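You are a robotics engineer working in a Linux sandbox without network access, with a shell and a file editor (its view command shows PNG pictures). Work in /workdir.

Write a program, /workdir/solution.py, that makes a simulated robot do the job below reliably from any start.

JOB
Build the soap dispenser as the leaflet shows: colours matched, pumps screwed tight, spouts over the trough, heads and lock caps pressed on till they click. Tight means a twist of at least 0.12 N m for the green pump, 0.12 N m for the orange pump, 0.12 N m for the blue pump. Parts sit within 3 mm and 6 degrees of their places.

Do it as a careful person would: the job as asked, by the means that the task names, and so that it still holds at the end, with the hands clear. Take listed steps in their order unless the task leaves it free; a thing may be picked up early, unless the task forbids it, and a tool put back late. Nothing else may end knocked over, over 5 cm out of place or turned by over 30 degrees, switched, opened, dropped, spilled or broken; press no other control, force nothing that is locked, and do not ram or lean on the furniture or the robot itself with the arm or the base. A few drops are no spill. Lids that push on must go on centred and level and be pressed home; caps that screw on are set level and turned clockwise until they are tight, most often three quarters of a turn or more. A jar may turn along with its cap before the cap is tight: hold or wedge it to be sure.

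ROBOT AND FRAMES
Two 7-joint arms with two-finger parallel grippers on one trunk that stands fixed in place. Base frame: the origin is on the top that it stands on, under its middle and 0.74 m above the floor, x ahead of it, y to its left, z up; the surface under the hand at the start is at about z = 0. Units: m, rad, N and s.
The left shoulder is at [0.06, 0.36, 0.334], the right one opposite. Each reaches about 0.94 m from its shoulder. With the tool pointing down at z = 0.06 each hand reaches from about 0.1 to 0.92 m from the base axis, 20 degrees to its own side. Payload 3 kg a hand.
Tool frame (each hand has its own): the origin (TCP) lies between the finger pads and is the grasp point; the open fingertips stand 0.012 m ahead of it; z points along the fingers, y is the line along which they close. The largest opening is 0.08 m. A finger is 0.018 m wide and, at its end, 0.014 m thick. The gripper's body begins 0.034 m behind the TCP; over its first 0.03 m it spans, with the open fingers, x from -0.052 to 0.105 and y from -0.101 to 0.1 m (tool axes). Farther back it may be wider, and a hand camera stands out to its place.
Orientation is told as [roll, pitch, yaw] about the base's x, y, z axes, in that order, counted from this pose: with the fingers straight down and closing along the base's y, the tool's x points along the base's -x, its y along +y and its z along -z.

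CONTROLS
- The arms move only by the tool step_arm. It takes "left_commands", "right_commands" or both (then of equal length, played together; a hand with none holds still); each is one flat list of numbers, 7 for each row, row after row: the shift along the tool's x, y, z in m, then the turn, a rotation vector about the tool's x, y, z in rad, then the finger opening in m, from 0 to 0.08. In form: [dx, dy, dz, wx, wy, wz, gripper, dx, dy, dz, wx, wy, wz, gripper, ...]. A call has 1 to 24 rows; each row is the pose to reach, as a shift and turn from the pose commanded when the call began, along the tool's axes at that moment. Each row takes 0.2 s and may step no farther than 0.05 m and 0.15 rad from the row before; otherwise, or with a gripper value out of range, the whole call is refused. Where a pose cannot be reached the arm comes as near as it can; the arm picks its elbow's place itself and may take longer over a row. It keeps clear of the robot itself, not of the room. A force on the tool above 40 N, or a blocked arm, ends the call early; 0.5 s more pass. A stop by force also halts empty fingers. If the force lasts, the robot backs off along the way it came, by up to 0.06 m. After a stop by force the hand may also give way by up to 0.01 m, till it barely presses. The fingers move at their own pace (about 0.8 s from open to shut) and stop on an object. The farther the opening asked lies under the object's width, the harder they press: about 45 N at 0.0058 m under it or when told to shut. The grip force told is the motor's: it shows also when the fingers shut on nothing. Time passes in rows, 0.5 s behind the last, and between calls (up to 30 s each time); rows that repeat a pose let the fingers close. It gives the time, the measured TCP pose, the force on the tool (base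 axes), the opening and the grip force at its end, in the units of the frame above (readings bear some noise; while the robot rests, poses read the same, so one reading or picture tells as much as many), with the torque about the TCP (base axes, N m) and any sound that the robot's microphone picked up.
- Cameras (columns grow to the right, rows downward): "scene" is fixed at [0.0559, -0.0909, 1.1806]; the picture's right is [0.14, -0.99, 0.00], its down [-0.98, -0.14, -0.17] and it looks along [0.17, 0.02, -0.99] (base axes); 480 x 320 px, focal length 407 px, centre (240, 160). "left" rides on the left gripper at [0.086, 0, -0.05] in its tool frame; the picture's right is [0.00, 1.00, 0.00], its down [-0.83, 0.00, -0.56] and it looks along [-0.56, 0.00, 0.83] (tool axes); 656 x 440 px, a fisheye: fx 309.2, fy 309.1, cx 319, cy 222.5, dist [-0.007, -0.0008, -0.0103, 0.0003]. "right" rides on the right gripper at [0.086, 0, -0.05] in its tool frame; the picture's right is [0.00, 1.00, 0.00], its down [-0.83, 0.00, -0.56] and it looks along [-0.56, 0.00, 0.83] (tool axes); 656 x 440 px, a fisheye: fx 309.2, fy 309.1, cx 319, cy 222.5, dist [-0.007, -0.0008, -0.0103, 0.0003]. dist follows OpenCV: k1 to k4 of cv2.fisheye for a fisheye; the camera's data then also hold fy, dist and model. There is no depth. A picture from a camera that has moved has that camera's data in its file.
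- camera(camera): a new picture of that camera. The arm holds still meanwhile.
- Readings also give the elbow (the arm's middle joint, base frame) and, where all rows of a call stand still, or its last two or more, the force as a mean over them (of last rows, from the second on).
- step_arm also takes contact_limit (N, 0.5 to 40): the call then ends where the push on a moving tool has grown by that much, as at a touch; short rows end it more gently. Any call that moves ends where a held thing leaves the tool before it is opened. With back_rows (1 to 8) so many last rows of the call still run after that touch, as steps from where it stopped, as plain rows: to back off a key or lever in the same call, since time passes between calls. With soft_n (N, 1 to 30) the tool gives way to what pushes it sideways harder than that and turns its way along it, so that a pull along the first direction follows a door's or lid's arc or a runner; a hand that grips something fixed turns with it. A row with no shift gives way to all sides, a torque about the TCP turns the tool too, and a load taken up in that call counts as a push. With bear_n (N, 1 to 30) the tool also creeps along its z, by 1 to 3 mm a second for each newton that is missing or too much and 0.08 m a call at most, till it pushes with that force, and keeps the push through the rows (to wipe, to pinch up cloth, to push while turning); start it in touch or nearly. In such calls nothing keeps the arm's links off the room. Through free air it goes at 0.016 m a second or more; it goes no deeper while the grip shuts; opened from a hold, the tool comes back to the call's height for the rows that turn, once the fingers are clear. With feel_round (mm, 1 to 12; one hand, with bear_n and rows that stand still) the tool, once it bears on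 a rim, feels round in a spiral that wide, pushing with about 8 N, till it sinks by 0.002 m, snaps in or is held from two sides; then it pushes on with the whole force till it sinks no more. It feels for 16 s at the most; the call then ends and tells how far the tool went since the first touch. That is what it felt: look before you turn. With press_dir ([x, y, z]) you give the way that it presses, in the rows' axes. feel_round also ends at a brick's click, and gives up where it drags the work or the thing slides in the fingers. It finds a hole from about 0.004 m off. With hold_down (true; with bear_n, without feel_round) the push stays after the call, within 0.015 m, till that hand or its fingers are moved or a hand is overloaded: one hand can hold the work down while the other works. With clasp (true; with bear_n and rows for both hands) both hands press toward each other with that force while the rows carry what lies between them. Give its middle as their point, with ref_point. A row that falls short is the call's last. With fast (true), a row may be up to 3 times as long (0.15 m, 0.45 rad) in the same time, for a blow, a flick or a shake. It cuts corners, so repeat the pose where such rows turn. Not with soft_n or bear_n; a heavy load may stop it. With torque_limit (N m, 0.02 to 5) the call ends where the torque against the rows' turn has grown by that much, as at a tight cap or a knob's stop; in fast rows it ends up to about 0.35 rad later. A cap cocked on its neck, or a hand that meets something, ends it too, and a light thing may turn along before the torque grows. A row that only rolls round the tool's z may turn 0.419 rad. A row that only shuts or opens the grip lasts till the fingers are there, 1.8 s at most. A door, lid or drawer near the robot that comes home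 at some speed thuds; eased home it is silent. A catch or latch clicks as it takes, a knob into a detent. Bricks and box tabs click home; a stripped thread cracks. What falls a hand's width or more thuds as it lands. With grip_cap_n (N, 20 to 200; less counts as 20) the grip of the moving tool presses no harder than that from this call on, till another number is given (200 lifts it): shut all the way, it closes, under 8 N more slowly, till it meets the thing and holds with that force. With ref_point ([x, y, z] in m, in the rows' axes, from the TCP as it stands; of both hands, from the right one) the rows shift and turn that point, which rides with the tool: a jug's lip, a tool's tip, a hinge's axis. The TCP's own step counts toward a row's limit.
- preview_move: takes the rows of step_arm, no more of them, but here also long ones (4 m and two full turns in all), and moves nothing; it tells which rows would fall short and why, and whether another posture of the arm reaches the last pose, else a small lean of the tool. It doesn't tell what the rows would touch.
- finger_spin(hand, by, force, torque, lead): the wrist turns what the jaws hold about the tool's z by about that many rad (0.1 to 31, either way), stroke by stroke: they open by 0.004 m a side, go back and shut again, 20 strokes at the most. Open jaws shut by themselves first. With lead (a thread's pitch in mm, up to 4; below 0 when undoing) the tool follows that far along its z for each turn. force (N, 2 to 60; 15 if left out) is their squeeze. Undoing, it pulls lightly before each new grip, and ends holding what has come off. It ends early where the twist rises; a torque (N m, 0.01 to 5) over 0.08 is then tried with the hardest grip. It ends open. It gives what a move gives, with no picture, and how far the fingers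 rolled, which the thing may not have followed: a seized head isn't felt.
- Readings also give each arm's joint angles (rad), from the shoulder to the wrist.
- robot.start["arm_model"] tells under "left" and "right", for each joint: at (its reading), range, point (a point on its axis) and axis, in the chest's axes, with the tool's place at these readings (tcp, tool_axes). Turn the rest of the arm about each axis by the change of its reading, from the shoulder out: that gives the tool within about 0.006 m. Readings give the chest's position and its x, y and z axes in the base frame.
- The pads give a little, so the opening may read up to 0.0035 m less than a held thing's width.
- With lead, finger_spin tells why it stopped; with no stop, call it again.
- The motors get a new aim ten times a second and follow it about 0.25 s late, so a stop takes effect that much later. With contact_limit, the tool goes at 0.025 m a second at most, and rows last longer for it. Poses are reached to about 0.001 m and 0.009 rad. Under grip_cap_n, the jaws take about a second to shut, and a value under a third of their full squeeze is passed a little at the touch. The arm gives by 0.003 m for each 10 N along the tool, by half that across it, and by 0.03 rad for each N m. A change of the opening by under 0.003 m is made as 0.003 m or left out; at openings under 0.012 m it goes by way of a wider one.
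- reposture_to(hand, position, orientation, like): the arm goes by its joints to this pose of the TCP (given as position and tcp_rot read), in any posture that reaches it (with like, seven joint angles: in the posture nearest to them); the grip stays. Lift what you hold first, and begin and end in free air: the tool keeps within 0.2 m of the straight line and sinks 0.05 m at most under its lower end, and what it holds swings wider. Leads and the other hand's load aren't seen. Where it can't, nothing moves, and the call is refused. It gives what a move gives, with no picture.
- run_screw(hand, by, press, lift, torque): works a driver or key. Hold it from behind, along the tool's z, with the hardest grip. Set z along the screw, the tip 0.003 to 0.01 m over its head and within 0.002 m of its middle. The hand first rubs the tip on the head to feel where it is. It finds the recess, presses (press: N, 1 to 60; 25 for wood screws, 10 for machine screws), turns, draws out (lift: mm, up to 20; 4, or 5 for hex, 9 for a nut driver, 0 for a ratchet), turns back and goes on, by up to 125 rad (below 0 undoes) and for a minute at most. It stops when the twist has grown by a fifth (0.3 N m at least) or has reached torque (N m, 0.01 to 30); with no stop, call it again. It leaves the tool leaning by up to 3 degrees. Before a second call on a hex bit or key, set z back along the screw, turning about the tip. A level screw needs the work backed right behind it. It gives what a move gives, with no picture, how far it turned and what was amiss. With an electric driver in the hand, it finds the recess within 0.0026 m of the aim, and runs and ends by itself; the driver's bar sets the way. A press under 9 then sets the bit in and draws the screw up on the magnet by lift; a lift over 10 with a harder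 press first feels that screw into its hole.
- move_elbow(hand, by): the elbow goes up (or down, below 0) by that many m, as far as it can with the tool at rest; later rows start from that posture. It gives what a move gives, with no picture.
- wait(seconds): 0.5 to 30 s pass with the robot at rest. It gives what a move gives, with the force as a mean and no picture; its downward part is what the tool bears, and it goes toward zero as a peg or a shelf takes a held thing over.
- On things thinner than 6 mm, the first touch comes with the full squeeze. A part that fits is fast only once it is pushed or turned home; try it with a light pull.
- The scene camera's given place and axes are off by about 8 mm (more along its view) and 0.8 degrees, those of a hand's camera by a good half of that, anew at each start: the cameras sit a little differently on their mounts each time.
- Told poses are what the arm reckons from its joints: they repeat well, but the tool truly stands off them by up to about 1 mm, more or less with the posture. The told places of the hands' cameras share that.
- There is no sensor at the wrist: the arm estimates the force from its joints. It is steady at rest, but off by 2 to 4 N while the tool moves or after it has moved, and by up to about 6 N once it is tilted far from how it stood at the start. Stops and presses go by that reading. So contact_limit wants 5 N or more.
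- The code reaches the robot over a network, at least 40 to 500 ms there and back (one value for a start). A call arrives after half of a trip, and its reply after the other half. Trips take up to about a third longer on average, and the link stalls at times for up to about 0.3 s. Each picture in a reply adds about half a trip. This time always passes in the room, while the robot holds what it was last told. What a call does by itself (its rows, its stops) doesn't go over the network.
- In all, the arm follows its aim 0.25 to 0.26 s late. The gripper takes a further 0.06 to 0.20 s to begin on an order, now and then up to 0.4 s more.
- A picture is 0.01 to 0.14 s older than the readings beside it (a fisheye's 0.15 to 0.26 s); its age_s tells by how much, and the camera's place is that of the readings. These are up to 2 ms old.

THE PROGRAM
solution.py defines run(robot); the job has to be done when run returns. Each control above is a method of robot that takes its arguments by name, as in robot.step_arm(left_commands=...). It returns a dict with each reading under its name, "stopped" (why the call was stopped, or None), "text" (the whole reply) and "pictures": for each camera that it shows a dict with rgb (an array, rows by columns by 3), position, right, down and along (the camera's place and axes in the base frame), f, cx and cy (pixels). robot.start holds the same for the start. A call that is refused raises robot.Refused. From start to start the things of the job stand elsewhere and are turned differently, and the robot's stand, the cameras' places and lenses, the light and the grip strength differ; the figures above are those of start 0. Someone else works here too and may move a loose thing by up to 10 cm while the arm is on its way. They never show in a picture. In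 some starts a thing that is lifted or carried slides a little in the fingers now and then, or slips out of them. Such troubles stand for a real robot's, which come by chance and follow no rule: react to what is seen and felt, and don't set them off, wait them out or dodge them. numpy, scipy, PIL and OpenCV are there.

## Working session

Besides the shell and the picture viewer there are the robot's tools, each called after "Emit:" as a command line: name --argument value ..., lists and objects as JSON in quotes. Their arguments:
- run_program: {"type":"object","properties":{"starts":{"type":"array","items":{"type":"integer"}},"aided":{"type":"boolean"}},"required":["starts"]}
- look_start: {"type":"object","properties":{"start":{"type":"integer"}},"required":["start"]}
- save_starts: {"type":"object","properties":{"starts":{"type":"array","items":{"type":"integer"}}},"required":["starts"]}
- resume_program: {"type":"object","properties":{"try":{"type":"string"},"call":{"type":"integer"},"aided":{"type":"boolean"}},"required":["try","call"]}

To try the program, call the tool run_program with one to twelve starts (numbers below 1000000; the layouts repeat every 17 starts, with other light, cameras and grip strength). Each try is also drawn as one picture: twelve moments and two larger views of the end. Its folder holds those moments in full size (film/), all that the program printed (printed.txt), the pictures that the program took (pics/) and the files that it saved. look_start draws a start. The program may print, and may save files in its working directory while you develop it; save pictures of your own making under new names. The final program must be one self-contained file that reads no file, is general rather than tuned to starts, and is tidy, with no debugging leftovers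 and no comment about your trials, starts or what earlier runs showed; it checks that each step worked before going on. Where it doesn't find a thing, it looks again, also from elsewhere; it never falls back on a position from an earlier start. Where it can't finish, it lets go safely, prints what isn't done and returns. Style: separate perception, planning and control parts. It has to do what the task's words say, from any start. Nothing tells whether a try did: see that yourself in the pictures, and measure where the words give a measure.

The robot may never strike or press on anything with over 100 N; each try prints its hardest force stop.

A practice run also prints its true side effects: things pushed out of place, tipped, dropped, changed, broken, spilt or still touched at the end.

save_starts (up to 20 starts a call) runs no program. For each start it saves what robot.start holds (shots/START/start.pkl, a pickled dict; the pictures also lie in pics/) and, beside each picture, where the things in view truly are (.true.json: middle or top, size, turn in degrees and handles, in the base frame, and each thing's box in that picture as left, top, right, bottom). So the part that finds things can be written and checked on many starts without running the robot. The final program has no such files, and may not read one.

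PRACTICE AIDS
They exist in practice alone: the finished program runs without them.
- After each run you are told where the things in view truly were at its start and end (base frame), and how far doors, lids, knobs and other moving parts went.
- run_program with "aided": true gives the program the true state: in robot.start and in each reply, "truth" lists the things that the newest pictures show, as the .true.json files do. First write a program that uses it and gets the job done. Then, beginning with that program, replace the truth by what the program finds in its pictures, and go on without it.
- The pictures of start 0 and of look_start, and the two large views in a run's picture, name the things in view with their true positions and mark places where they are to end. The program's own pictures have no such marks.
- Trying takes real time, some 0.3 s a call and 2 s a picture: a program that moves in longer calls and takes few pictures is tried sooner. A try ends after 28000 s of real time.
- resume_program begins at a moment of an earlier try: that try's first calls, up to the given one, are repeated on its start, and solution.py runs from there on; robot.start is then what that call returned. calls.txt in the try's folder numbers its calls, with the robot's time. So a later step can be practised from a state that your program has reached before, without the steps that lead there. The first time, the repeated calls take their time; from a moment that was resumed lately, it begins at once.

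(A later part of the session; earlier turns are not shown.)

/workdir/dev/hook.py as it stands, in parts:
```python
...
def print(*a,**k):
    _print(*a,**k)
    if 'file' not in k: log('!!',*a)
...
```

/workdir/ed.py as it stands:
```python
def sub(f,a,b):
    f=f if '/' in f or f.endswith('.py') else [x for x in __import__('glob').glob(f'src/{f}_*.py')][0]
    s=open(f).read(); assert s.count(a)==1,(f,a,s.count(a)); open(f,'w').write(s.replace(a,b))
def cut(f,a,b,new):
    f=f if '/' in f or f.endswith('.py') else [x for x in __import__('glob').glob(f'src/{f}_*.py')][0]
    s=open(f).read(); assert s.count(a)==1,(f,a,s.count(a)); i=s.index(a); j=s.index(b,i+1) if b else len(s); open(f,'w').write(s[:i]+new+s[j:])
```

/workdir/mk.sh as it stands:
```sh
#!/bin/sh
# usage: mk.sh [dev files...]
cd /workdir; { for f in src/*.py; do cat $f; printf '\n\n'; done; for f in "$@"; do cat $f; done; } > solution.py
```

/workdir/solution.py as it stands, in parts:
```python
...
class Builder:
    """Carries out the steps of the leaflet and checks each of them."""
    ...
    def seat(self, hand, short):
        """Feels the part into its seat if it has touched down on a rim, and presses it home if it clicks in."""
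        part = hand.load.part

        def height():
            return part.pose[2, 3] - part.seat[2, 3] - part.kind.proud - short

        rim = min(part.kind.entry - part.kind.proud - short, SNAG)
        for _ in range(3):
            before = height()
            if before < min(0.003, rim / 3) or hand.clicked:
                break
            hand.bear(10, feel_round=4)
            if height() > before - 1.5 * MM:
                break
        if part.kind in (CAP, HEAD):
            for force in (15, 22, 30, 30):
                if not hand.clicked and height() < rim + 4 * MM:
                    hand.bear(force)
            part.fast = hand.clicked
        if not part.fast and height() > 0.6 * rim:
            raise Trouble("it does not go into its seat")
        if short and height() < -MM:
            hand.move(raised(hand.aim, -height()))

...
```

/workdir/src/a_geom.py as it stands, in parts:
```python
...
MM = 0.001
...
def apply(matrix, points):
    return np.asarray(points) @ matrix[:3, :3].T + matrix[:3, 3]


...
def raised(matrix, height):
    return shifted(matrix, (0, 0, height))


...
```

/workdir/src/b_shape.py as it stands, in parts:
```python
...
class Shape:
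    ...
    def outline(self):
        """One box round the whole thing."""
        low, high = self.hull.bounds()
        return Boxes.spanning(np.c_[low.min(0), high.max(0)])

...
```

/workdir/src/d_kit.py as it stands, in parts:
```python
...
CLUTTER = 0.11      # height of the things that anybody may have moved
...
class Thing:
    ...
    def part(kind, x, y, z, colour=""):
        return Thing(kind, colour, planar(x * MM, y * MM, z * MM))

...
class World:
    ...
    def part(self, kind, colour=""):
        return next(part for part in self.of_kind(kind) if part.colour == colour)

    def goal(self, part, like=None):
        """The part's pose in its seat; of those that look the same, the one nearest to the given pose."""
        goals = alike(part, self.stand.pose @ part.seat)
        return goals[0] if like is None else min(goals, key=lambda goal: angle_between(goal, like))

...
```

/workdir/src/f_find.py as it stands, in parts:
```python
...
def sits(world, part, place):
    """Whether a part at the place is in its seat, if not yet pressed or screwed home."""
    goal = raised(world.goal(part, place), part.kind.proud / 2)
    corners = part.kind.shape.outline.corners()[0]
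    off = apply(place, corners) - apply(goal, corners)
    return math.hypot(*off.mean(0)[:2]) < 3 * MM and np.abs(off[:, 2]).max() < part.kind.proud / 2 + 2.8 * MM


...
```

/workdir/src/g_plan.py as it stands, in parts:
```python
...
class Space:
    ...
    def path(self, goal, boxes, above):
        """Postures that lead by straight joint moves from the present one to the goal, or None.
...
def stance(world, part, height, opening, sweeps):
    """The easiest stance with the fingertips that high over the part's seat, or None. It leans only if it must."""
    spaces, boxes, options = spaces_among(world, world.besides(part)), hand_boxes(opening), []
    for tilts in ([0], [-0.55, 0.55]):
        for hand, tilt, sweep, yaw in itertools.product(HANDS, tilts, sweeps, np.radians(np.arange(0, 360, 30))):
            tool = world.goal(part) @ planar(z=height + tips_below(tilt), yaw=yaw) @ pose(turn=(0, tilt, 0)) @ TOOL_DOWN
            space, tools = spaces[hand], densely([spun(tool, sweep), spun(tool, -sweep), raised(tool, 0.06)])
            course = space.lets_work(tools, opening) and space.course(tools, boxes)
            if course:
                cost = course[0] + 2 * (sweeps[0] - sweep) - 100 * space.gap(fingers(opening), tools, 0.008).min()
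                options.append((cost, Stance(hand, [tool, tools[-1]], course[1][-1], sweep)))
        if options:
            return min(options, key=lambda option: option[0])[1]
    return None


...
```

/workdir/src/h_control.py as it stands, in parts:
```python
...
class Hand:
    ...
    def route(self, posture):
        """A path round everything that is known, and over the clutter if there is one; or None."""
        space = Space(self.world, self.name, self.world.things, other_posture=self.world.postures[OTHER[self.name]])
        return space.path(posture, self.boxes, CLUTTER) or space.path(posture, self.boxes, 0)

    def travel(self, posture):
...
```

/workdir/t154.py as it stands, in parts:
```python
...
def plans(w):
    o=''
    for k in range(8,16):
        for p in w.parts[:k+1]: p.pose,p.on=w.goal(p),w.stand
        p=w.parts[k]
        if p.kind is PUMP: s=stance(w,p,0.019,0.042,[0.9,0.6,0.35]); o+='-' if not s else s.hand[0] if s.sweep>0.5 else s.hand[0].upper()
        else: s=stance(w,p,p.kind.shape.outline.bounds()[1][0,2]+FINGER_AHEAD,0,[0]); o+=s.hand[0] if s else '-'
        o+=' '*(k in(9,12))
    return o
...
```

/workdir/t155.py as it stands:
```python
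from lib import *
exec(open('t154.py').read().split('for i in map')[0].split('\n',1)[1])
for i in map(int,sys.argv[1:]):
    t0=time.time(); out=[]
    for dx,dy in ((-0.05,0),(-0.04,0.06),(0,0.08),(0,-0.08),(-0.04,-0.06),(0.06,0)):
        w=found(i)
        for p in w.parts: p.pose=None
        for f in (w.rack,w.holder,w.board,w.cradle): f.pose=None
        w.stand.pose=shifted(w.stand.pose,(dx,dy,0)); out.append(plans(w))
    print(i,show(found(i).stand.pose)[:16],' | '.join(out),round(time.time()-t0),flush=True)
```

```bash
cd /workdir; cat > e2.py <<'EOF'
from ed import *
sub('f','''    goal = raised(world.goal(part, place), part.kind.proud / 2)
    corners = part.kind.shape.outline.corners()[0]
    off = apply(place, corners) - apply(goal, corners)
    return math.hypot(*off.mean(0)[:2]) < 3 * MM and np.abs(off[:, 2]).max() < part.kind.proud / 2 + 2.8 * MM
''','''    play = max(part.kind.proud, 5 * MM) / 2 if part.kind.proud else 0
    corners = part.kind.shape.outline.corners()[0]
    off = apply(place, corners) - apply(raised(world.goal(part, place), play), corners)
    return math.hypot(*off.mean(0)[:2]) < 3 * MM and np.abs(off[:, 2]).max() < play + 2.8 * MM
''')
sub('h','''        return space.path(posture, self.boxes, CLUTTER) or space.path(posture, self.boxes, 0)
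''','''        return next(filter(None, (space.path(posture, self.boxes, above) for above in (CLUTTER, 0, 0, 0))), None)
''')
EOF
python e2.py; ./mk.sh; sed -i 's/stance(w,p,0.019/stance(w,p,0.007/; s/+FINGER_AHEAD,0/,0/' t154.py; sed -i "s/o+='-' if not s else s.hand\[0\] if s.sweep>0.5 else s.hand\[0\].upper()/o+='-' if not s else 't' if s.tools[0][2,2]>-0.99 else s.hand[0] if s.sweep>0.5 else s.hand[0].upper()/; s/o+=s.hand\[0\] if s else '-'/o+='-' if not s else 't' if s.tools[0][2,2]>-0.99 else s.hand[0]/" t154.py; cat t154.py; (python t154.py 1 3 6 8 9 16 > o1.txt &  python t155.py 1 3 6 8 > o2.txt; wait); cat o1.txt o2.txt; cat dev/hook.py | head -60
```

```text
from lib import *
rng=np.random.default_rng(1)
def plans(w):
    o=''
    for k in range(8,16):
        for p in w.parts[:k+1]: p.pose,p.on=w.goal(p),w.stand
        p=w.parts[k]
        if p.kind is PUMP: s=stance(w,p,0.007,0.042,[0.9,0.6,0.35]); o+='-' if not s else 't' if s.tools[0][2,2]>-0.99 else s.hand[0] if s.sweep>0.5 else s.hand[0].upper()
        else: s=stance(w,p,p.kind.shape.outline.bounds()[1][0,2],0,[0]); o+='-' if not s else 't' if s.tools[0][2,2]>-0.99 else s.hand[0]
        o+=' '*(k in(9,12))
    return o
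for i in map(int,sys.argv[1:]):
    t0=time.time(); w=found(i); print(i,show(w.stand.pose)[:16],plans(w),round(time.time()-t0),flush=True)
1 [260.95 299.9    tr rrr rrr 5
3 [ 280.61 -279.6  ll lll lll 5
6 [324.52 301.88   lr rrr rrr 6
8 [ 284.3  -264.64 ll lll lll 4
9 [326.64 225.22   rr rrr rrr 7
16 [329.57 249.17   rr rrr rrr 6
1 [260.95 299.9    tr -rr trr | tr ttr ttr | tr trr trr | rr rrr rrr | tr rrr rrr | tr rrr rrr 38
3 [ 280.61 -279.6  lt ll- lll | ll lll lll | ll lll lll | lt llt llt | lt llt llt | lr lll lll 34
6 [324.52 301.88   tr rrr rrr | lr trr trr | lr lrr lrr | rr rrr rrr | rr rrr rrr | lr lrr lrr 30
8 [ 284.3  -264.64 lt lll lll | ll lll lll | ll lll lll | lt llt llt | lt llt llt | ll lll lll 27
import pickle,time
def wrap(angle,period=2*math.pi): return (angle+period/2)%period-period/2
np.set_printoptions(precision=3,suppress=True,linewidth=170)
_LOG=open('log.txt','w'); CLK=[0]
def log(*a): print(*a,file=_LOG,flush=True)
_print=print
def print(*a,**k):
    _print(*a,**k)
    if 'file' not in k: log('!!',*a)
def show(T): return '['+' '.join(f'{x:.1f}' for x in T[:3,3]*1000)+'|'+' '.join(f'{x:.1f}' for x in np.degrees(turn_of(T)))+']'
_vi=View.__init__
def _vi2(s,picture,*a): _vi(s,picture,*a); s.pic={k:picture[k] for k in('rgb','f','fy','cx','cy','dist')}; s.opening=a[1]
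View.__init__=_vi2
_lk=Hand.look; NV=[0]
def _lk2(s):
    v=_lk(s); v.side=s.name; NV[0]+=1; v.n=NV[0]; w=s.world
    v.load=s.load and (w.parts.index(s.load.part),s.load.held)
    if w.stand.pose is not None: pickle.dump(dict(vdict(v),world=wdict(w)),open(f'v{v.n}.pkl','wb'))
    return v
Hand.look=_lk2
def vdict(v): return dict(pic=v.pic,tool=v.tool,mount=v.camera.mount,tint=v.camera.table_tint,balls=v.balls,hand=v.side,opening=v.opening,load=v.load,n=v.n)
def wdict(w): return dict(table=w.table,things=[(t.pose,None if t.on is None else w.fixtures.index(t.on)) for t in w.fixtures+w.parts],in_hand=[k for k,p in enumerate(w.parts) if p.in_hand],askew=[k for k,p in enumerate(w.parts) if p.askew])
_loc=locate; NL=[0]; QUIET=[0]
def locate(w,views):
    QUIET[0]=1; before=wdict(w); d=_loc(w,views); NL[0]+=1; QUIET[0]=0
    pickle.dump(dict(views=[vdict(v) for v in views],before=before,after=wdict(w)),open(f'locate{NL[0]}.pkl','wb'))
    moved=[f'{t}{show(t.pose)}' for t,(P,_) in zip(w.fixtures+w.parts,before['things']) if P is not None and t.pose is not None and distance(P,t.pose)>0.006]
    log('locate',NL[0],len(views),'doubt',[str(t) for t in d],'moved',moved); return d
_cal=calibrate
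def calibrate(t,g,V,sc):
    QUIET[0]=1; f,M=_cal(t,g,V,sc); QUIET[0]=0
    if f>0.5: log('cal',len(V),round(f,2),show(inverse(V[0].camera.mount)@M))
    return f,M
_ar=Adjustment.refine
def _ar2(s):
    r=_ar(s)
    if len(s.things)>1: log('adjust',round(r,2),*[show(inverse(M)@c.mount) for M,c in zip(s.mounts,s.cameras)])
    return r
Adjustment.refine=_ar2
_fit=fit
def fit(thing,guess,views,play,*a,**k):
    f=_fit(thing,guess,views,play,*a,**k)
    if not QUIET[0] and NL[0]: log(f'     fit v{views[-1].n} {thing} {play[0]*1000:.1f}',show(inverse(guess)@f.pose),f'{f.support:.2f}/{f.count}')
    return f
_rd=Hand._read
def _rd2(s,r):
    CLK[0]=r.get('clock')
    try: _rd(s,r)
    finally:
        if s.stopped or r.get('heard'): log(f'     t={CLK[0]} z={s.pose[2,3]*1000:.1f} F={s.force} Tz={s.torque[2]:.2f} w={s.width}',r.get('heard') or '',s.stopped[:150])
Hand._read=_rd2
def _trace(cls,name,before,after=None):
    f=getattr(cls,name)
    def g(s,*a,**k):
        if before: log(before(s,*a,**k))
        r=f(s,*a,**k)
        if after: log(after(s,r,*a,**k))
        return r
    setattr(cls,name,g)
_trace(Builder,'take',lambda s,w:f"== t={CLK[0]} cpu={time.process_time():.0f} take {w.part} {w.hand} grip#{w.part.kind.grips.index(w.grip) if w.grip in w.part.kind.grips else -1} {w.grip.cost:.1f}+{w.take.cost:.1f}+{w.leave.cost:.1f} {'' if w.seats else 'RELAY '+show(w.leave.place)}",lambda s,r,w:f'   took {r} w={s.crew.hands[w.hand].width}')
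```

```bash
cd /workdir; cat > dev/tilt.py <<'EOF'
_th=Builder.tap_home
def _th2(s,part):
    try: _th(s,part)
    finally: print('tap',part,part.fast,[h.clicked for h in s.crew])
Builder.tap_home=_th2
_sc=Builder.screw
def _sc2(s,p):
    try: _sc(s,p)
    finally: print('screw',p,p.fast,round(p.turned,2))
Builder.screw=_sc2
_st=stance
def stance(*a):
    r=_st(*a); print('stance',r and (r.hand,round(r.tools[0][2,2],2),r.sweep)); return r
EOF
./mk.sh dev/tilt.py; sed -i 's/for tilts in (\[0\], \[-0.55, 0.55\])/for tilts in ([-0.55, 0.55], [0])/; s/for force in (15, 22, 30, 30):/for force in ():/' solution.py; grep -n "for tilts in\|for force in" solution.py
```

```text
2255:    for tilts in ([-0.55, 0.55], [0]):
2839:            for force in ():
```

Emit:
run_program --starts '[137,127]' --aided false

```text
start 137: the program ran to its end; ended at 2017 s after 1127 calls; force stops 0; side effects: none; picture: runs/054_start137/film.png
truly, at the start (base frame, m): dispenser stand middle [0.262, 0.3, 0.054], turned -90.0 degrees; green square bottle middle [0.29, 0.499, 0.051], turned -82.0 degrees; green name plate middle [0.159, 0.501, 0.022], turned -88.0 degrees; orange square bottle middle [0.067, 0.619, 0.051], turned 82.0 degrees; orange name plate middle [0.158, 0.571, 0.022], turned -88.0 degrees; blue square bottle middle [0.334, 0.579, 0.051], turned -34.0 degrees; blue name plate middle [0.156, 0.641, 0.022], turned -88.0 degrees; lock bar middle [0.404, 0.255, 0.015], turned -94.0 degrees; drip trough middle [0.227, 0.612, 0.009], turned 94.0 degrees; green pump middle [0.309, -0.079, 0.076], turned -97.0 degrees; green pump head middle [0.026, 0.176, 0.01], turned 179.0 degrees; orange pump middle [0.327, 0.06, 0.076], turned -97.0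 degrees; orange pump head middle [0.151, 0.123, 0.01], turned -7.0 degrees; blue pump middle [0.318, -0.009, 0.076], turned -97.0 degrees; blue pump head middle [0.456, -0.018, 0.01], turned -132.0 degrees; lock cap middle [0.398, 0.455, 0.01], turned -175.0 degrees
truly, at the end (base frame, m): dispenser stand middle [0.261, 0.3, 0.054], turned -90.0 degrees; green square bottle middle [0.288, 0.366, 0.061], turned -180.0 degrees; green name plate middle [0.252, 0.366, 0.026], turned 90.0 degrees; orange square bottle middle [0.289, 0.299, 0.061], turned -90.0 degrees; orange name plate middle [0.252, 0.299, 0.026], turned -90.0 degrees; blue square bottle middle [0.288, 0.234, 0.061], turned -180.0 degrees; blue name plate middle [0.251, 0.234, 0.026], turned -90.0 degrees; lock bar middle [0.288, 0.3, 0.095], turned -90.0 degrees; drip trough middle [0.224, 0.299, 0.019], turned -90.0 degrees; green pump middle [0.288, 0.366, 0.086], turned -112.0 degrees; green pump head middle [0.268, 0.366, 0.136], turned -89.0 degrees; orange pump middle [0.289, 0.299, 0.086], turned -98.0 degrees; orange pump head middle [0.268, 0.299, 0.137], turned -90.0 degrees; blue pump middle [0.288, 0.234, 0.086], turned -22.0 degrees; blue pump head middle [0.268, 0.234, 0.139], turned -89.0 degrees; lock cap middle [0.288, 0.187, 0.109], turned 166.0 degrees
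a view is left out: the left arm finds no free path
blue name plate: the left arm finds no free path
blue name plate: it does not sit well
stance ('right', np.float64(-0.85), 0)
tap lock cap True [False, False]
stance ('right', np.float64(-0.85), 0)
tap lock cap True [False, False]
green pump: the green pump is not seen where it should be
stance ('right', np.float64(-0.85), 0.6)
screw green pump True 12.84
stance ('right', np.float64(-0.85), 0.6)
screw orange pump True 12.74
stance ('right', np.float64(-0.85), 0.9)
screw blue pump True 12.81
stance ('right', np.float64(-0.85), 0)
tap green pump head True [False, True]
stance ('right', np.float64(-0.85), 0)
tap orange pump head True [False, True]
stance ('right', np.float64(-0.85), 0)
tap blue pump head True [False, True]
the dispenser is built

start 127: the program ran to its end; ended at 2414 s after 1229 calls; force stops 0; side effects: none; picture: runs/054_start127/film.png
truly, at the start (base frame, m): dispenser stand middle [0.285, -0.265, 0.054], turned -96.0 degrees; green square bottle middle [0.468, -0.093, 0.051], turned 82.0 degrees; green name plate middle [0.265, 0.014, 0.022], turned -101.0 degrees; orange square bottle middle [0.569, 0.103, 0.051], turned 46.0 degrees; orange name plate middle [0.278, 0.082, 0.022], turned -101.0 degrees; blue square bottle middle [0.368, 0.181, 0.051], turned -99.0 degrees; blue name plate middle [0.291, 0.151, 0.022], turned -101.0 degrees; lock bar middle [0.455, -0.261, 0.015], turned -91.0 degrees; drip trough middle [0.48, 0.012, 0.009], turned 174.0 degrees; green pump middle [0.401, -0.637, 0.076], turned -85.0 degrees; green pump head middle [0.113, -0.55, 0.01], turned 47.0 degrees; orange pump middle [0.389, -0.498, 0.076], turned -85.0 degrees;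 orange pump head middle [0.165, -0.72, 0.01], turned -65.0 degrees; blue pump middle [0.395, -0.567, 0.076], turned -85.0 degrees; blue pump head middle [0.107, -0.22, 0.01], turned -156.0 degrees; lock cap middle [0.391, -0.359, 0.01], turned -69.0 degrees
truly, at the end (base frame, m): dispenser stand middle [0.285, -0.265, 0.054], turned -96.0 degrees; green square bottle middle [0.318, -0.203, 0.061], turned 174.0 degrees; green name plate middle [0.282, -0.198, 0.026], turned -96.0 degrees; orange square bottle middle [0.311, -0.269, 0.061], turned -96.0 degrees; orange name plate middle [0.275, -0.264, 0.026], turned 84.0 degrees; blue square bottle middle [0.304, -0.334, 0.061], turned -6.0 degrees; blue name plate middle [0.269, -0.33, 0.026], turned 84.0 degrees; lock bar middle [0.311, -0.268, 0.095], turned -96.0 degrees; drip trough middle [0.248, -0.261, 0.019], turned 84.0 degrees; green pump middle [0.318, -0.203, 0.086], turned -16.0 degrees; green pump head middle [0.298, -0.2, 0.137], turned -96.0 degrees; orange pump middle [0.311, -0.269, 0.086], turned -107.0 degrees; orange pump head middle [0.291, -0.266, 0.14], turned -98.0 degrees; blue pump middle [0.304, -0.334, 0.086], turned -91.0 degrees; blue pump head middle [0.284, -0.333, 0.136], turned -96.0 degrees; lock cap middle [0.323, -0.155, 0.109], turned 25.0 degrees
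stance ('left', np.float64(-0.85), 0)
tap lock cap True [False, False]
stance ('left', np.float64(-0.85), 0)
tap lock cap True [True, False]
stance ('left', np.float64(-0.85), 0.9)
screw green pump True 12.67
stance ('left', np.float64(-0.85), 0.6)
screw orange pump True 12.9
stance ('left', np.float64(-1.0), 0.9)
screw blue pump True 12.79
stance ('left', np.float64(-0.85), 0)
tap green pump head True [True, False]
stance ('left', np.float64(-0.85), 0)
tap orange pump head True [False, False]
blue pump head: the blue pump head is not seen where it should be
stance ('left', np.float64(-0.85), 0)
tap blue pump head False [False, False]
blue pump head: the blue pump head is not seen where it should be
stance ('left', np.float64(-0.85), 0)
tap blue pump head False [False, False]
blue pump head: it does not click home
stance ('left', np.float64(-0.85), 0)
tap blue pump head False [False, False]
blue pump head: it does not click home
stance ('left', np.float64(-0.85), 0)
tap blue pump head True [True, False]
the dispenser is built
```

```bash
cd /workdir; head -c 1500 runs/054_start137/calls.txt; echo; tail -n 75 runs/054_start137/calls.txt | cut -c1-260
```

```text
1 1.6 s step_arm
2 2.9 s step_arm
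3 4.4 s reposture_to
4 6.6 s reposture_to
5 8.9 s reposture_to
6 10.0 s reposture_to
7 11.1 s wait
8 11.1 s camera
9 12.3 s reposture_to
10 13.4 s wait
11 13.4 s camera
12 15.3 s reposture_to
13 16.4 s wait
14 16.5 s camera
15 17.6 s reposture_to
16 18.7 s wait
17 18.8 s camera
18 25.0 s reposture_to
19 26.8 s reposture_to
20 28.7 s reposture_to
21 29.8 s wait
22 29.9 s camera
23 31.7 s reposture_to
24 33.4 s reposture_to
25 35.2 s reposture_to
26 36.2 s wait
27 36.3 s camera
28 37.6 s reposture_to
29 38.7 s wait
30 38.7 s camera
31 41.0 s reposture_to
32 42.7 s reposture_to
33 44.4 s reposture_to
34 46.2 s reposture_to
35 47.3 s wait
36 47.4 s camera
37 50.5 s reposture_to
38 52.6 s reposture_to
39 54.6 s reposture_to
40 56.6 s reposture_to
41 57.7 s wait
42 57.7 s camera
43 59.5 s reposture_to
44 60.5 s wait
45 60.6 s camera
46 62.0 s reposture_to
47 63.1 s wait
48 63.2 s camera
49 64.6 s reposture_to
50 65.7 s wait
51 65.7 s camera
52 73.6 s reposture_to
53 76.5 s reposture_to
54 78.7 s reposture_to
55 80.8 s reposture_to
56 83.0 s reposture_to
57 84.0 s wait
58 84.1 s camera
59 85.7 s reposture_to
60 87.2 s reposture_to
61 88.3 s wait
62 88.3 s camera
63 89.8 s reposture_to
64 91.3 s reposture_to
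65 92.3 s wait
66 92.4 s camera
67 94.3 s reposture_to
68 95.3 s wait
69 95.4 s camera
70 97.4 s reposture_to
71 98.4 s wait
72 98.5 s camera
73 101.1 s reposture_to
74 102.2 s wait
75 102.2 s camera
76 104.2 s reposture_to
77 105.3 s wait
78 105
1051 1898.0 s step_arm
1052 1899.1 s wait
1053 1899.1 s camera
1054 1900.5 s step_arm
1055 1903.0 s reposture_to
1056 1904.5 s reposture_to
1057 1905.5 s wait
1058 1905.6 s camera
1059 1908.3 s step_arm
1060 1911.5 s step_arm
1061 1912.8 s step_arm
1062 1913.8 s step_arm
1063 1914.9 s step_arm
1064 1916.3 s step_arm
1065 1918.5 s reposture_to
1066 1919.5 s wait
1067 1919.6 s camera
1068 1920.9 s step_arm
1069 1924.9 s step_arm
1070 1925.9 s wait
1071 1926.0 s camera
1072 1928.7 s step_arm
1073 1929.9 s step_arm
1074 1930.9 s step_arm
1075 1932.9 s step_arm
1076 1935.1 s reposture_to
1077 1936.2 s wait
1078 1936.2 s camera
1079 1940.7 s step_arm
1080 1941.8 s wait
1081 1941.8 s camera
1082 1943.1 s step_arm
1083 1945.4 s step_arm
1084 1946.4 s step_arm
1085 1947.5 s step_arm
1086 1948.6 s wait
1087 1948.7 s camera
1088 1949.9 s step_arm
1089 1952.3 s reposture_to
1090 1953.4 s wait
1091 1953.5 s camera
1092 1956.1 s step_arm
1093 1959.3 s step_arm
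1094 1960.7 s step_arm
1095 1961.8 s step_arm
1096 1963.0 s step_arm
1097 1964.5 s step_arm
1098 1967.1 s reposture_to
1099 1969.3 s reposture_to
1100 1971.5 s reposture_to
1101 1972.6 s wait
1102 1972.7 s camera
1103 1974.9 s reposture_to
1104 1976.5 s reposture_to
1105 1978.7 s reposture_to
1106 1980.9 s reposture_to
1107 1981.9 s wait
1108 1982.0 s camera
1109 1986.4 s reposture_to
1110 1987.5 s wait
1111 1987.5 s camera
1112 1990.5 s reposture_to
1113 1993.3 s reposture_to
1114 1994.4 s wait
1115 1994.4 s camera
1116 2000.3 s reposture_to
1117 2003.1 s reposture_to
1118 2004.2 s wait
1119 2004.2 s camera
1120 2006.8 s reposture_to
1121 2009.3 s reposture_to
1122 2010.4 s wait
1123 2010.5 s camera
1124 2014.9 s reposture_to
1125 2016.5 s reposture_to
```

View /workdir/runs/054_start137/film.png

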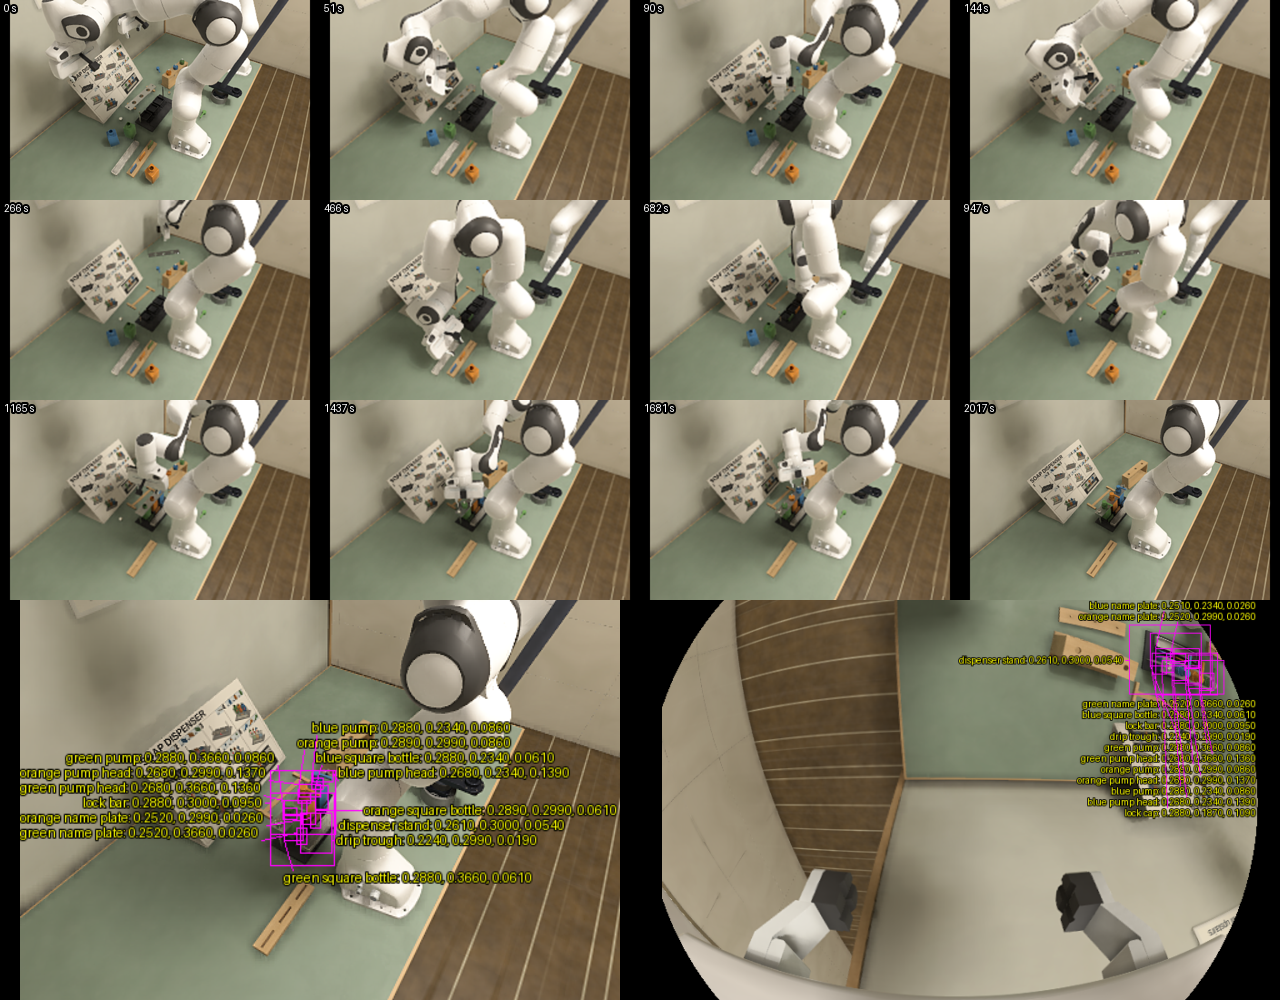

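```bash
cd /workdir; grep -n "tap" dev/hook.py; grep -l "tap" runs/*/log.txt | tail -20; grep -h -i -A8 "tap_home\|== .* tap\| tap " runs/04[4-9]*/log.txt runs/05*/log.txt 2>/dev/null | cut -c1-200 | head -90
```

```text
66:_trace(Builder,'tap_home',lambda s,p:f'== t={CLK[0]} tap {p}')
runs/029_start42/log.txt
runs/029_start43/log.txt
runs/037_start58/log.txt
runs/037_start62/log.txt
runs/038_start64/log.txt
runs/038_start68/log.txt
runs/038_start70/log.txt
runs/040_start83/log.txt
runs/042_start85/log.txt
runs/042_start92/log.txt
runs/047_start98/log.txt
runs/049_start119/log.txt
runs/049_start121/log.txt
== t=1644.8 tap lock cap
     fit v189 stand 3.0 [-0.2 -0.1 -0.9|0.0 0.0 0.1] 0.74/1360
     fit v189 stand 1.0 [0.0 0.0 -0.9|0.0 0.0 -0.0] 0.74/1360
       stand True T[-0.2, 0.1, 0.5] yaw-0.6 tilt0/0
   inseat v189 lock cap [0.3 -0.4 3.2|-0.7 -0.1 -0.0] T[0.2, 0.4, -2.7] yaw0.0 tilt0/1
     t=1654.5 z=130.7 F=[0.9 0.5 3.6] Tz=-0.07 w=0.0  stopped in row 8 (right hand): the force on the tool changed by as much as was asked; the commanded pose now lies on the row's line, as far along 
== t=1662.1 cpu=218 take lock cap right grip#5 0.9+0.5+0.1 
     fit v190 lock cap 3.0 [-0.2 -0.5 -0.0|0.0 0.0 0.0] 0.98/84
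     fit v190 lock cap 1.0 [0.0 -0.0 -0.0|0.0 0.0 0.0] 0.98/84
--
== t=940.5 tap lock cap
     fit v108 stand 3.0 [-1.1 0.3 -0.4|0.0 0.0 0.1] 0.46/1227
     fit v108 stand 1.0 [0.1 -1.3 0.1|0.0 0.0 -0.4] 0.50/1216
       stand True T[2.2, 1.0, 0.5] yaw0.0 tilt0/0
   inseat v108 lock cap [-0.2 1.4 2.7|-1.0 1.4 -0.0] T[-1.7, -0.8, -2.3] yaw0.0 tilt0/2
     t=949.5 z=130.1 F=[-0.2 -1.2  3.7] Tz=0.11 w=0.0  stopped in row 8 (left hand): the force on the tool changed by as much as was asked; the commanded pose now lies on the row's line, as far along 
     t=953.1 z=129.0 F=[-5.3 10.7 28.7] Tz=0.13 w=0.0 snap 
== t=956.1 cpu=180 take green pump right grip#1 0.3+0.2+0.1 
     fit v109 pump rack 3.0 [0.2 0.2 0.7|0.0 0.0 -0.0] 0.92/267
--
== t=897.8 tap lock cap
     fit v108 stand 3.0 [0.2 -0.5 0.3|0.0 0.0 0.2] 0.45/842
     fit v108 stand 1.0 [0.2 -0.1 0.7|0.0 0.0 0.1] 0.53/841
       stand True T[0.1, 0.2, 0.5] yaw-0.2 tilt0/0
   inseat v108 lock cap [0.0 -0.0 2.4|0.9 0.2 0.0] T[-195.8, 113.4, -5.2] yaw0.0 tilt0/1
     t=906.2 z=130.9 F=[-0.8  0.2  1.9] Tz=0.26 w=0.0  stopped in row 8 (left hand): the force on the tool changed by as much as was asked; the commanded pose now lies on the row's line, as far along 
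     t=909.7 z=129.9 F=[-5.6 11.5 27.3] Tz=0.21 w=0.0 snap 
== t=912.5 cpu=153 take green pump right grip#3 0.6+0.2+0.1 
     fit v109 pump rack 3.0 [0.3 -0.2 0.6|0.0 0.0 -0.1] 0.95/331
```

```bash
cd /workdir; grep -h -o "w=[0-9.]* [a-zA-Z].*" runs/04[4-9]*/log.txt runs/05*/log.txt | cut -d' ' -f2- | sed 's/[0-9.-]\+/#/g' | cut -c1-110 | sort | uniq -c | sort -rn | head -20; grep -A40 "take blue pump head" runs/051_start137/log.txt | cut -c1-220 | head -60
```

```text
     86 snap 
      4 thud stopped (left hand): the held thing left the tool; the commanded pose is now the measured one
      2 pop 
      1 thud stopped (right hand): the held thing left the tool; the commanded pose is now the measured one
      1 snap stopped in row # (right hand): it sank and bears again, or is held from two sides; the commanded pose is 
      1 snap stopped in row # (left hand): it sank and bears again, or is held from two sides; the commanded pose is n
== t=1832.1 cpu=473 take blue pump head right grip#0 0.0+0.1+0.1 
     fit v168 blue pump head 3.0 [0.1 0.5 0.0|0.0 0.0 0.1] 0.68/221
     fit v168 blue pump head 1.0 [-0.0 0.0 0.0|0.0 0.0 -0.1] 0.69/221
       blue pump head True T[0.6, 1.4, 0.0] yaw-0.1 tilt0/0
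     fit v168 blue pump head 1.0 [0.0 -0.0 0.0|0.0 0.0 -0.0] 0.70/221
     fit v169 blue pump head 1.0 [0.1 0.4 -0.3|0.0 0.0 -0.6] 0.66/163
     fit v168 blue pump head 3.0 [0.0 -0.0 0.0|0.0 0.0 -0.1] 0.72/221
     fit v168 blue pump head 1.0 [0.0 -0.0 0.0|0.0 0.0 0.0] 0.71/221
     fit v169 blue pump head 1.0 [0.0 0.2 -0.1|0.0 0.0 -0.3] 0.67/384
     fit v168 blue pump head 3.0 [-0.0 -1.2 -0.1|0.0 0.0 0.2] 0.53/220
     fit v168 blue pump head 1.0 [-0.1 -1.7 -0.3|0.0 0.0 0.2] 0.52/220
     fit v169 blue pump head 1.0 [0.2 1.1 0.2|0.0 0.0 0.1] 0.39/385
     fit v168 blue pump head 3.0 [-0.2 2.4 0.5|-2.2 0.9 -0.3] 0.65/184
     fit v168 blue pump head 1.0 [-0.1 -0.0 0.0|-0.2 0.1 -0.0] 0.66/183
     fit v169 blue pump head 1.0 [-0.6 -0.4 -1.3|-1.5 1.5 -0.6] 0.49/395
     fit v169 blue pump head 1.0 [0.0 -0.0 -0.1|0.0 0.0 0.1] 0.66/384
       blue pump head True T[0.6, 1.2, 0.0] yaw0.1 tilt0/0
   took True w=0.0222
     fit v170 blue pump head 0.5 [0.8 -0.0 0.0|-0.2 0.1 0.7] 0.58/110
     fit v170 blue pump head 0.5 [0.7 -0.1 -0.1|-0.2 0.1 0.8] 0.54/108
   hand v170 before T[0.9, 0.4, -0.4] yaw0.8 tilt0/0 after T[0.7, 0.4, -0.4] yaw0.2 tilt0/0 d=[-0.0 0.0 0.0|0.0 0.0 0.7]
     fit v170 stand 3.0 [0.1 0.0 -0.4|0.0 0.0 0.1] 0.62/1979
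     fit v170 stand 1.0 [0.0 -0.0 -0.4|0.0 0.0 0.0] 0.62/1979
       stand True T[-0.3, 0.5, 0.5] yaw-0.3 tilt0/0
     fit v171 blue pump head 0.5 [0.7 -0.0 -0.1|-0.2 0.1 -0.0] 0.56/109
     fit v171 blue pump head 0.5 [0.7 -0.0 -0.1|-0.2 0.1 0.0] 0.55/109
   hand v171 before T[0.5, 0.7, -0.7] yaw0.6 tilt0/0 after T[0.5, 0.7, -0.7] yaw0.6 tilt0/0 d=[0.0 -0.0 -0.0|-0.0 -0.0 -0.0]
     fit v171 stand 1.0 [-0.1 -0.1 -0.2|0.0 0.0 0.1] 0.56/1999
       stand True T[-0.2, 0.6, 0.5] yaw-0.4 tilt0/0
     fit v171 blue pump 0.7 [0.4 0.2 -0.1|0.0 0.0 0.0] 0.74/77
       blue pump True T[0.1, -0.2, 0.3] yaw0.0 tilt0/0
   miss [[-0.1, -0.1], [-0.1, -0.1]]
     t=1862.4 z=151.2 F=[ 0.  -0.9  0.5] Tz=0.21 w=0.0222  stopped in row 6 (right hand): the force on the tool changed by as much as was asked; the commanded pose now lies on the row's line, as far along as t
   touch [-0.4 0.1 9.0|0.1 -0.1 -0.0] short=0
     t=1864.9 z=146.0 F=[-1.  -0.5  1.8] Tz=0.13 w=0.0222  stopped in row 5 (right hand): it sank and bears again, or is held from two sides; the commanded pose is now the measured one
     t=1868.0 z=141.0 F=[-2.2 -7.2 23.9] Tz=0.00 w=0.0222 snap 
   seated [-1.5 0.7 -1.2|0.4 0.2 -0.0] fast=True
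     fit v174 stand 3.0 [-0.2 -0.5 -1.0|0.0 0.0 -0.2] 0.52/3776
     fit v174 stand 1.0 [-0.0 -0.0 -0.9|0.0 0.0 -0.0] 0.52/3778
       stand True T[-0.0, 1.1, 0.5] yaw-0.2 tilt0/0
   inseat v174 green pump head [0.4 1.2 3.0|1.0 -0.9 -0.8] T[-0.3, -0.8, -3.6] yaw0.6 tilt0/1
```

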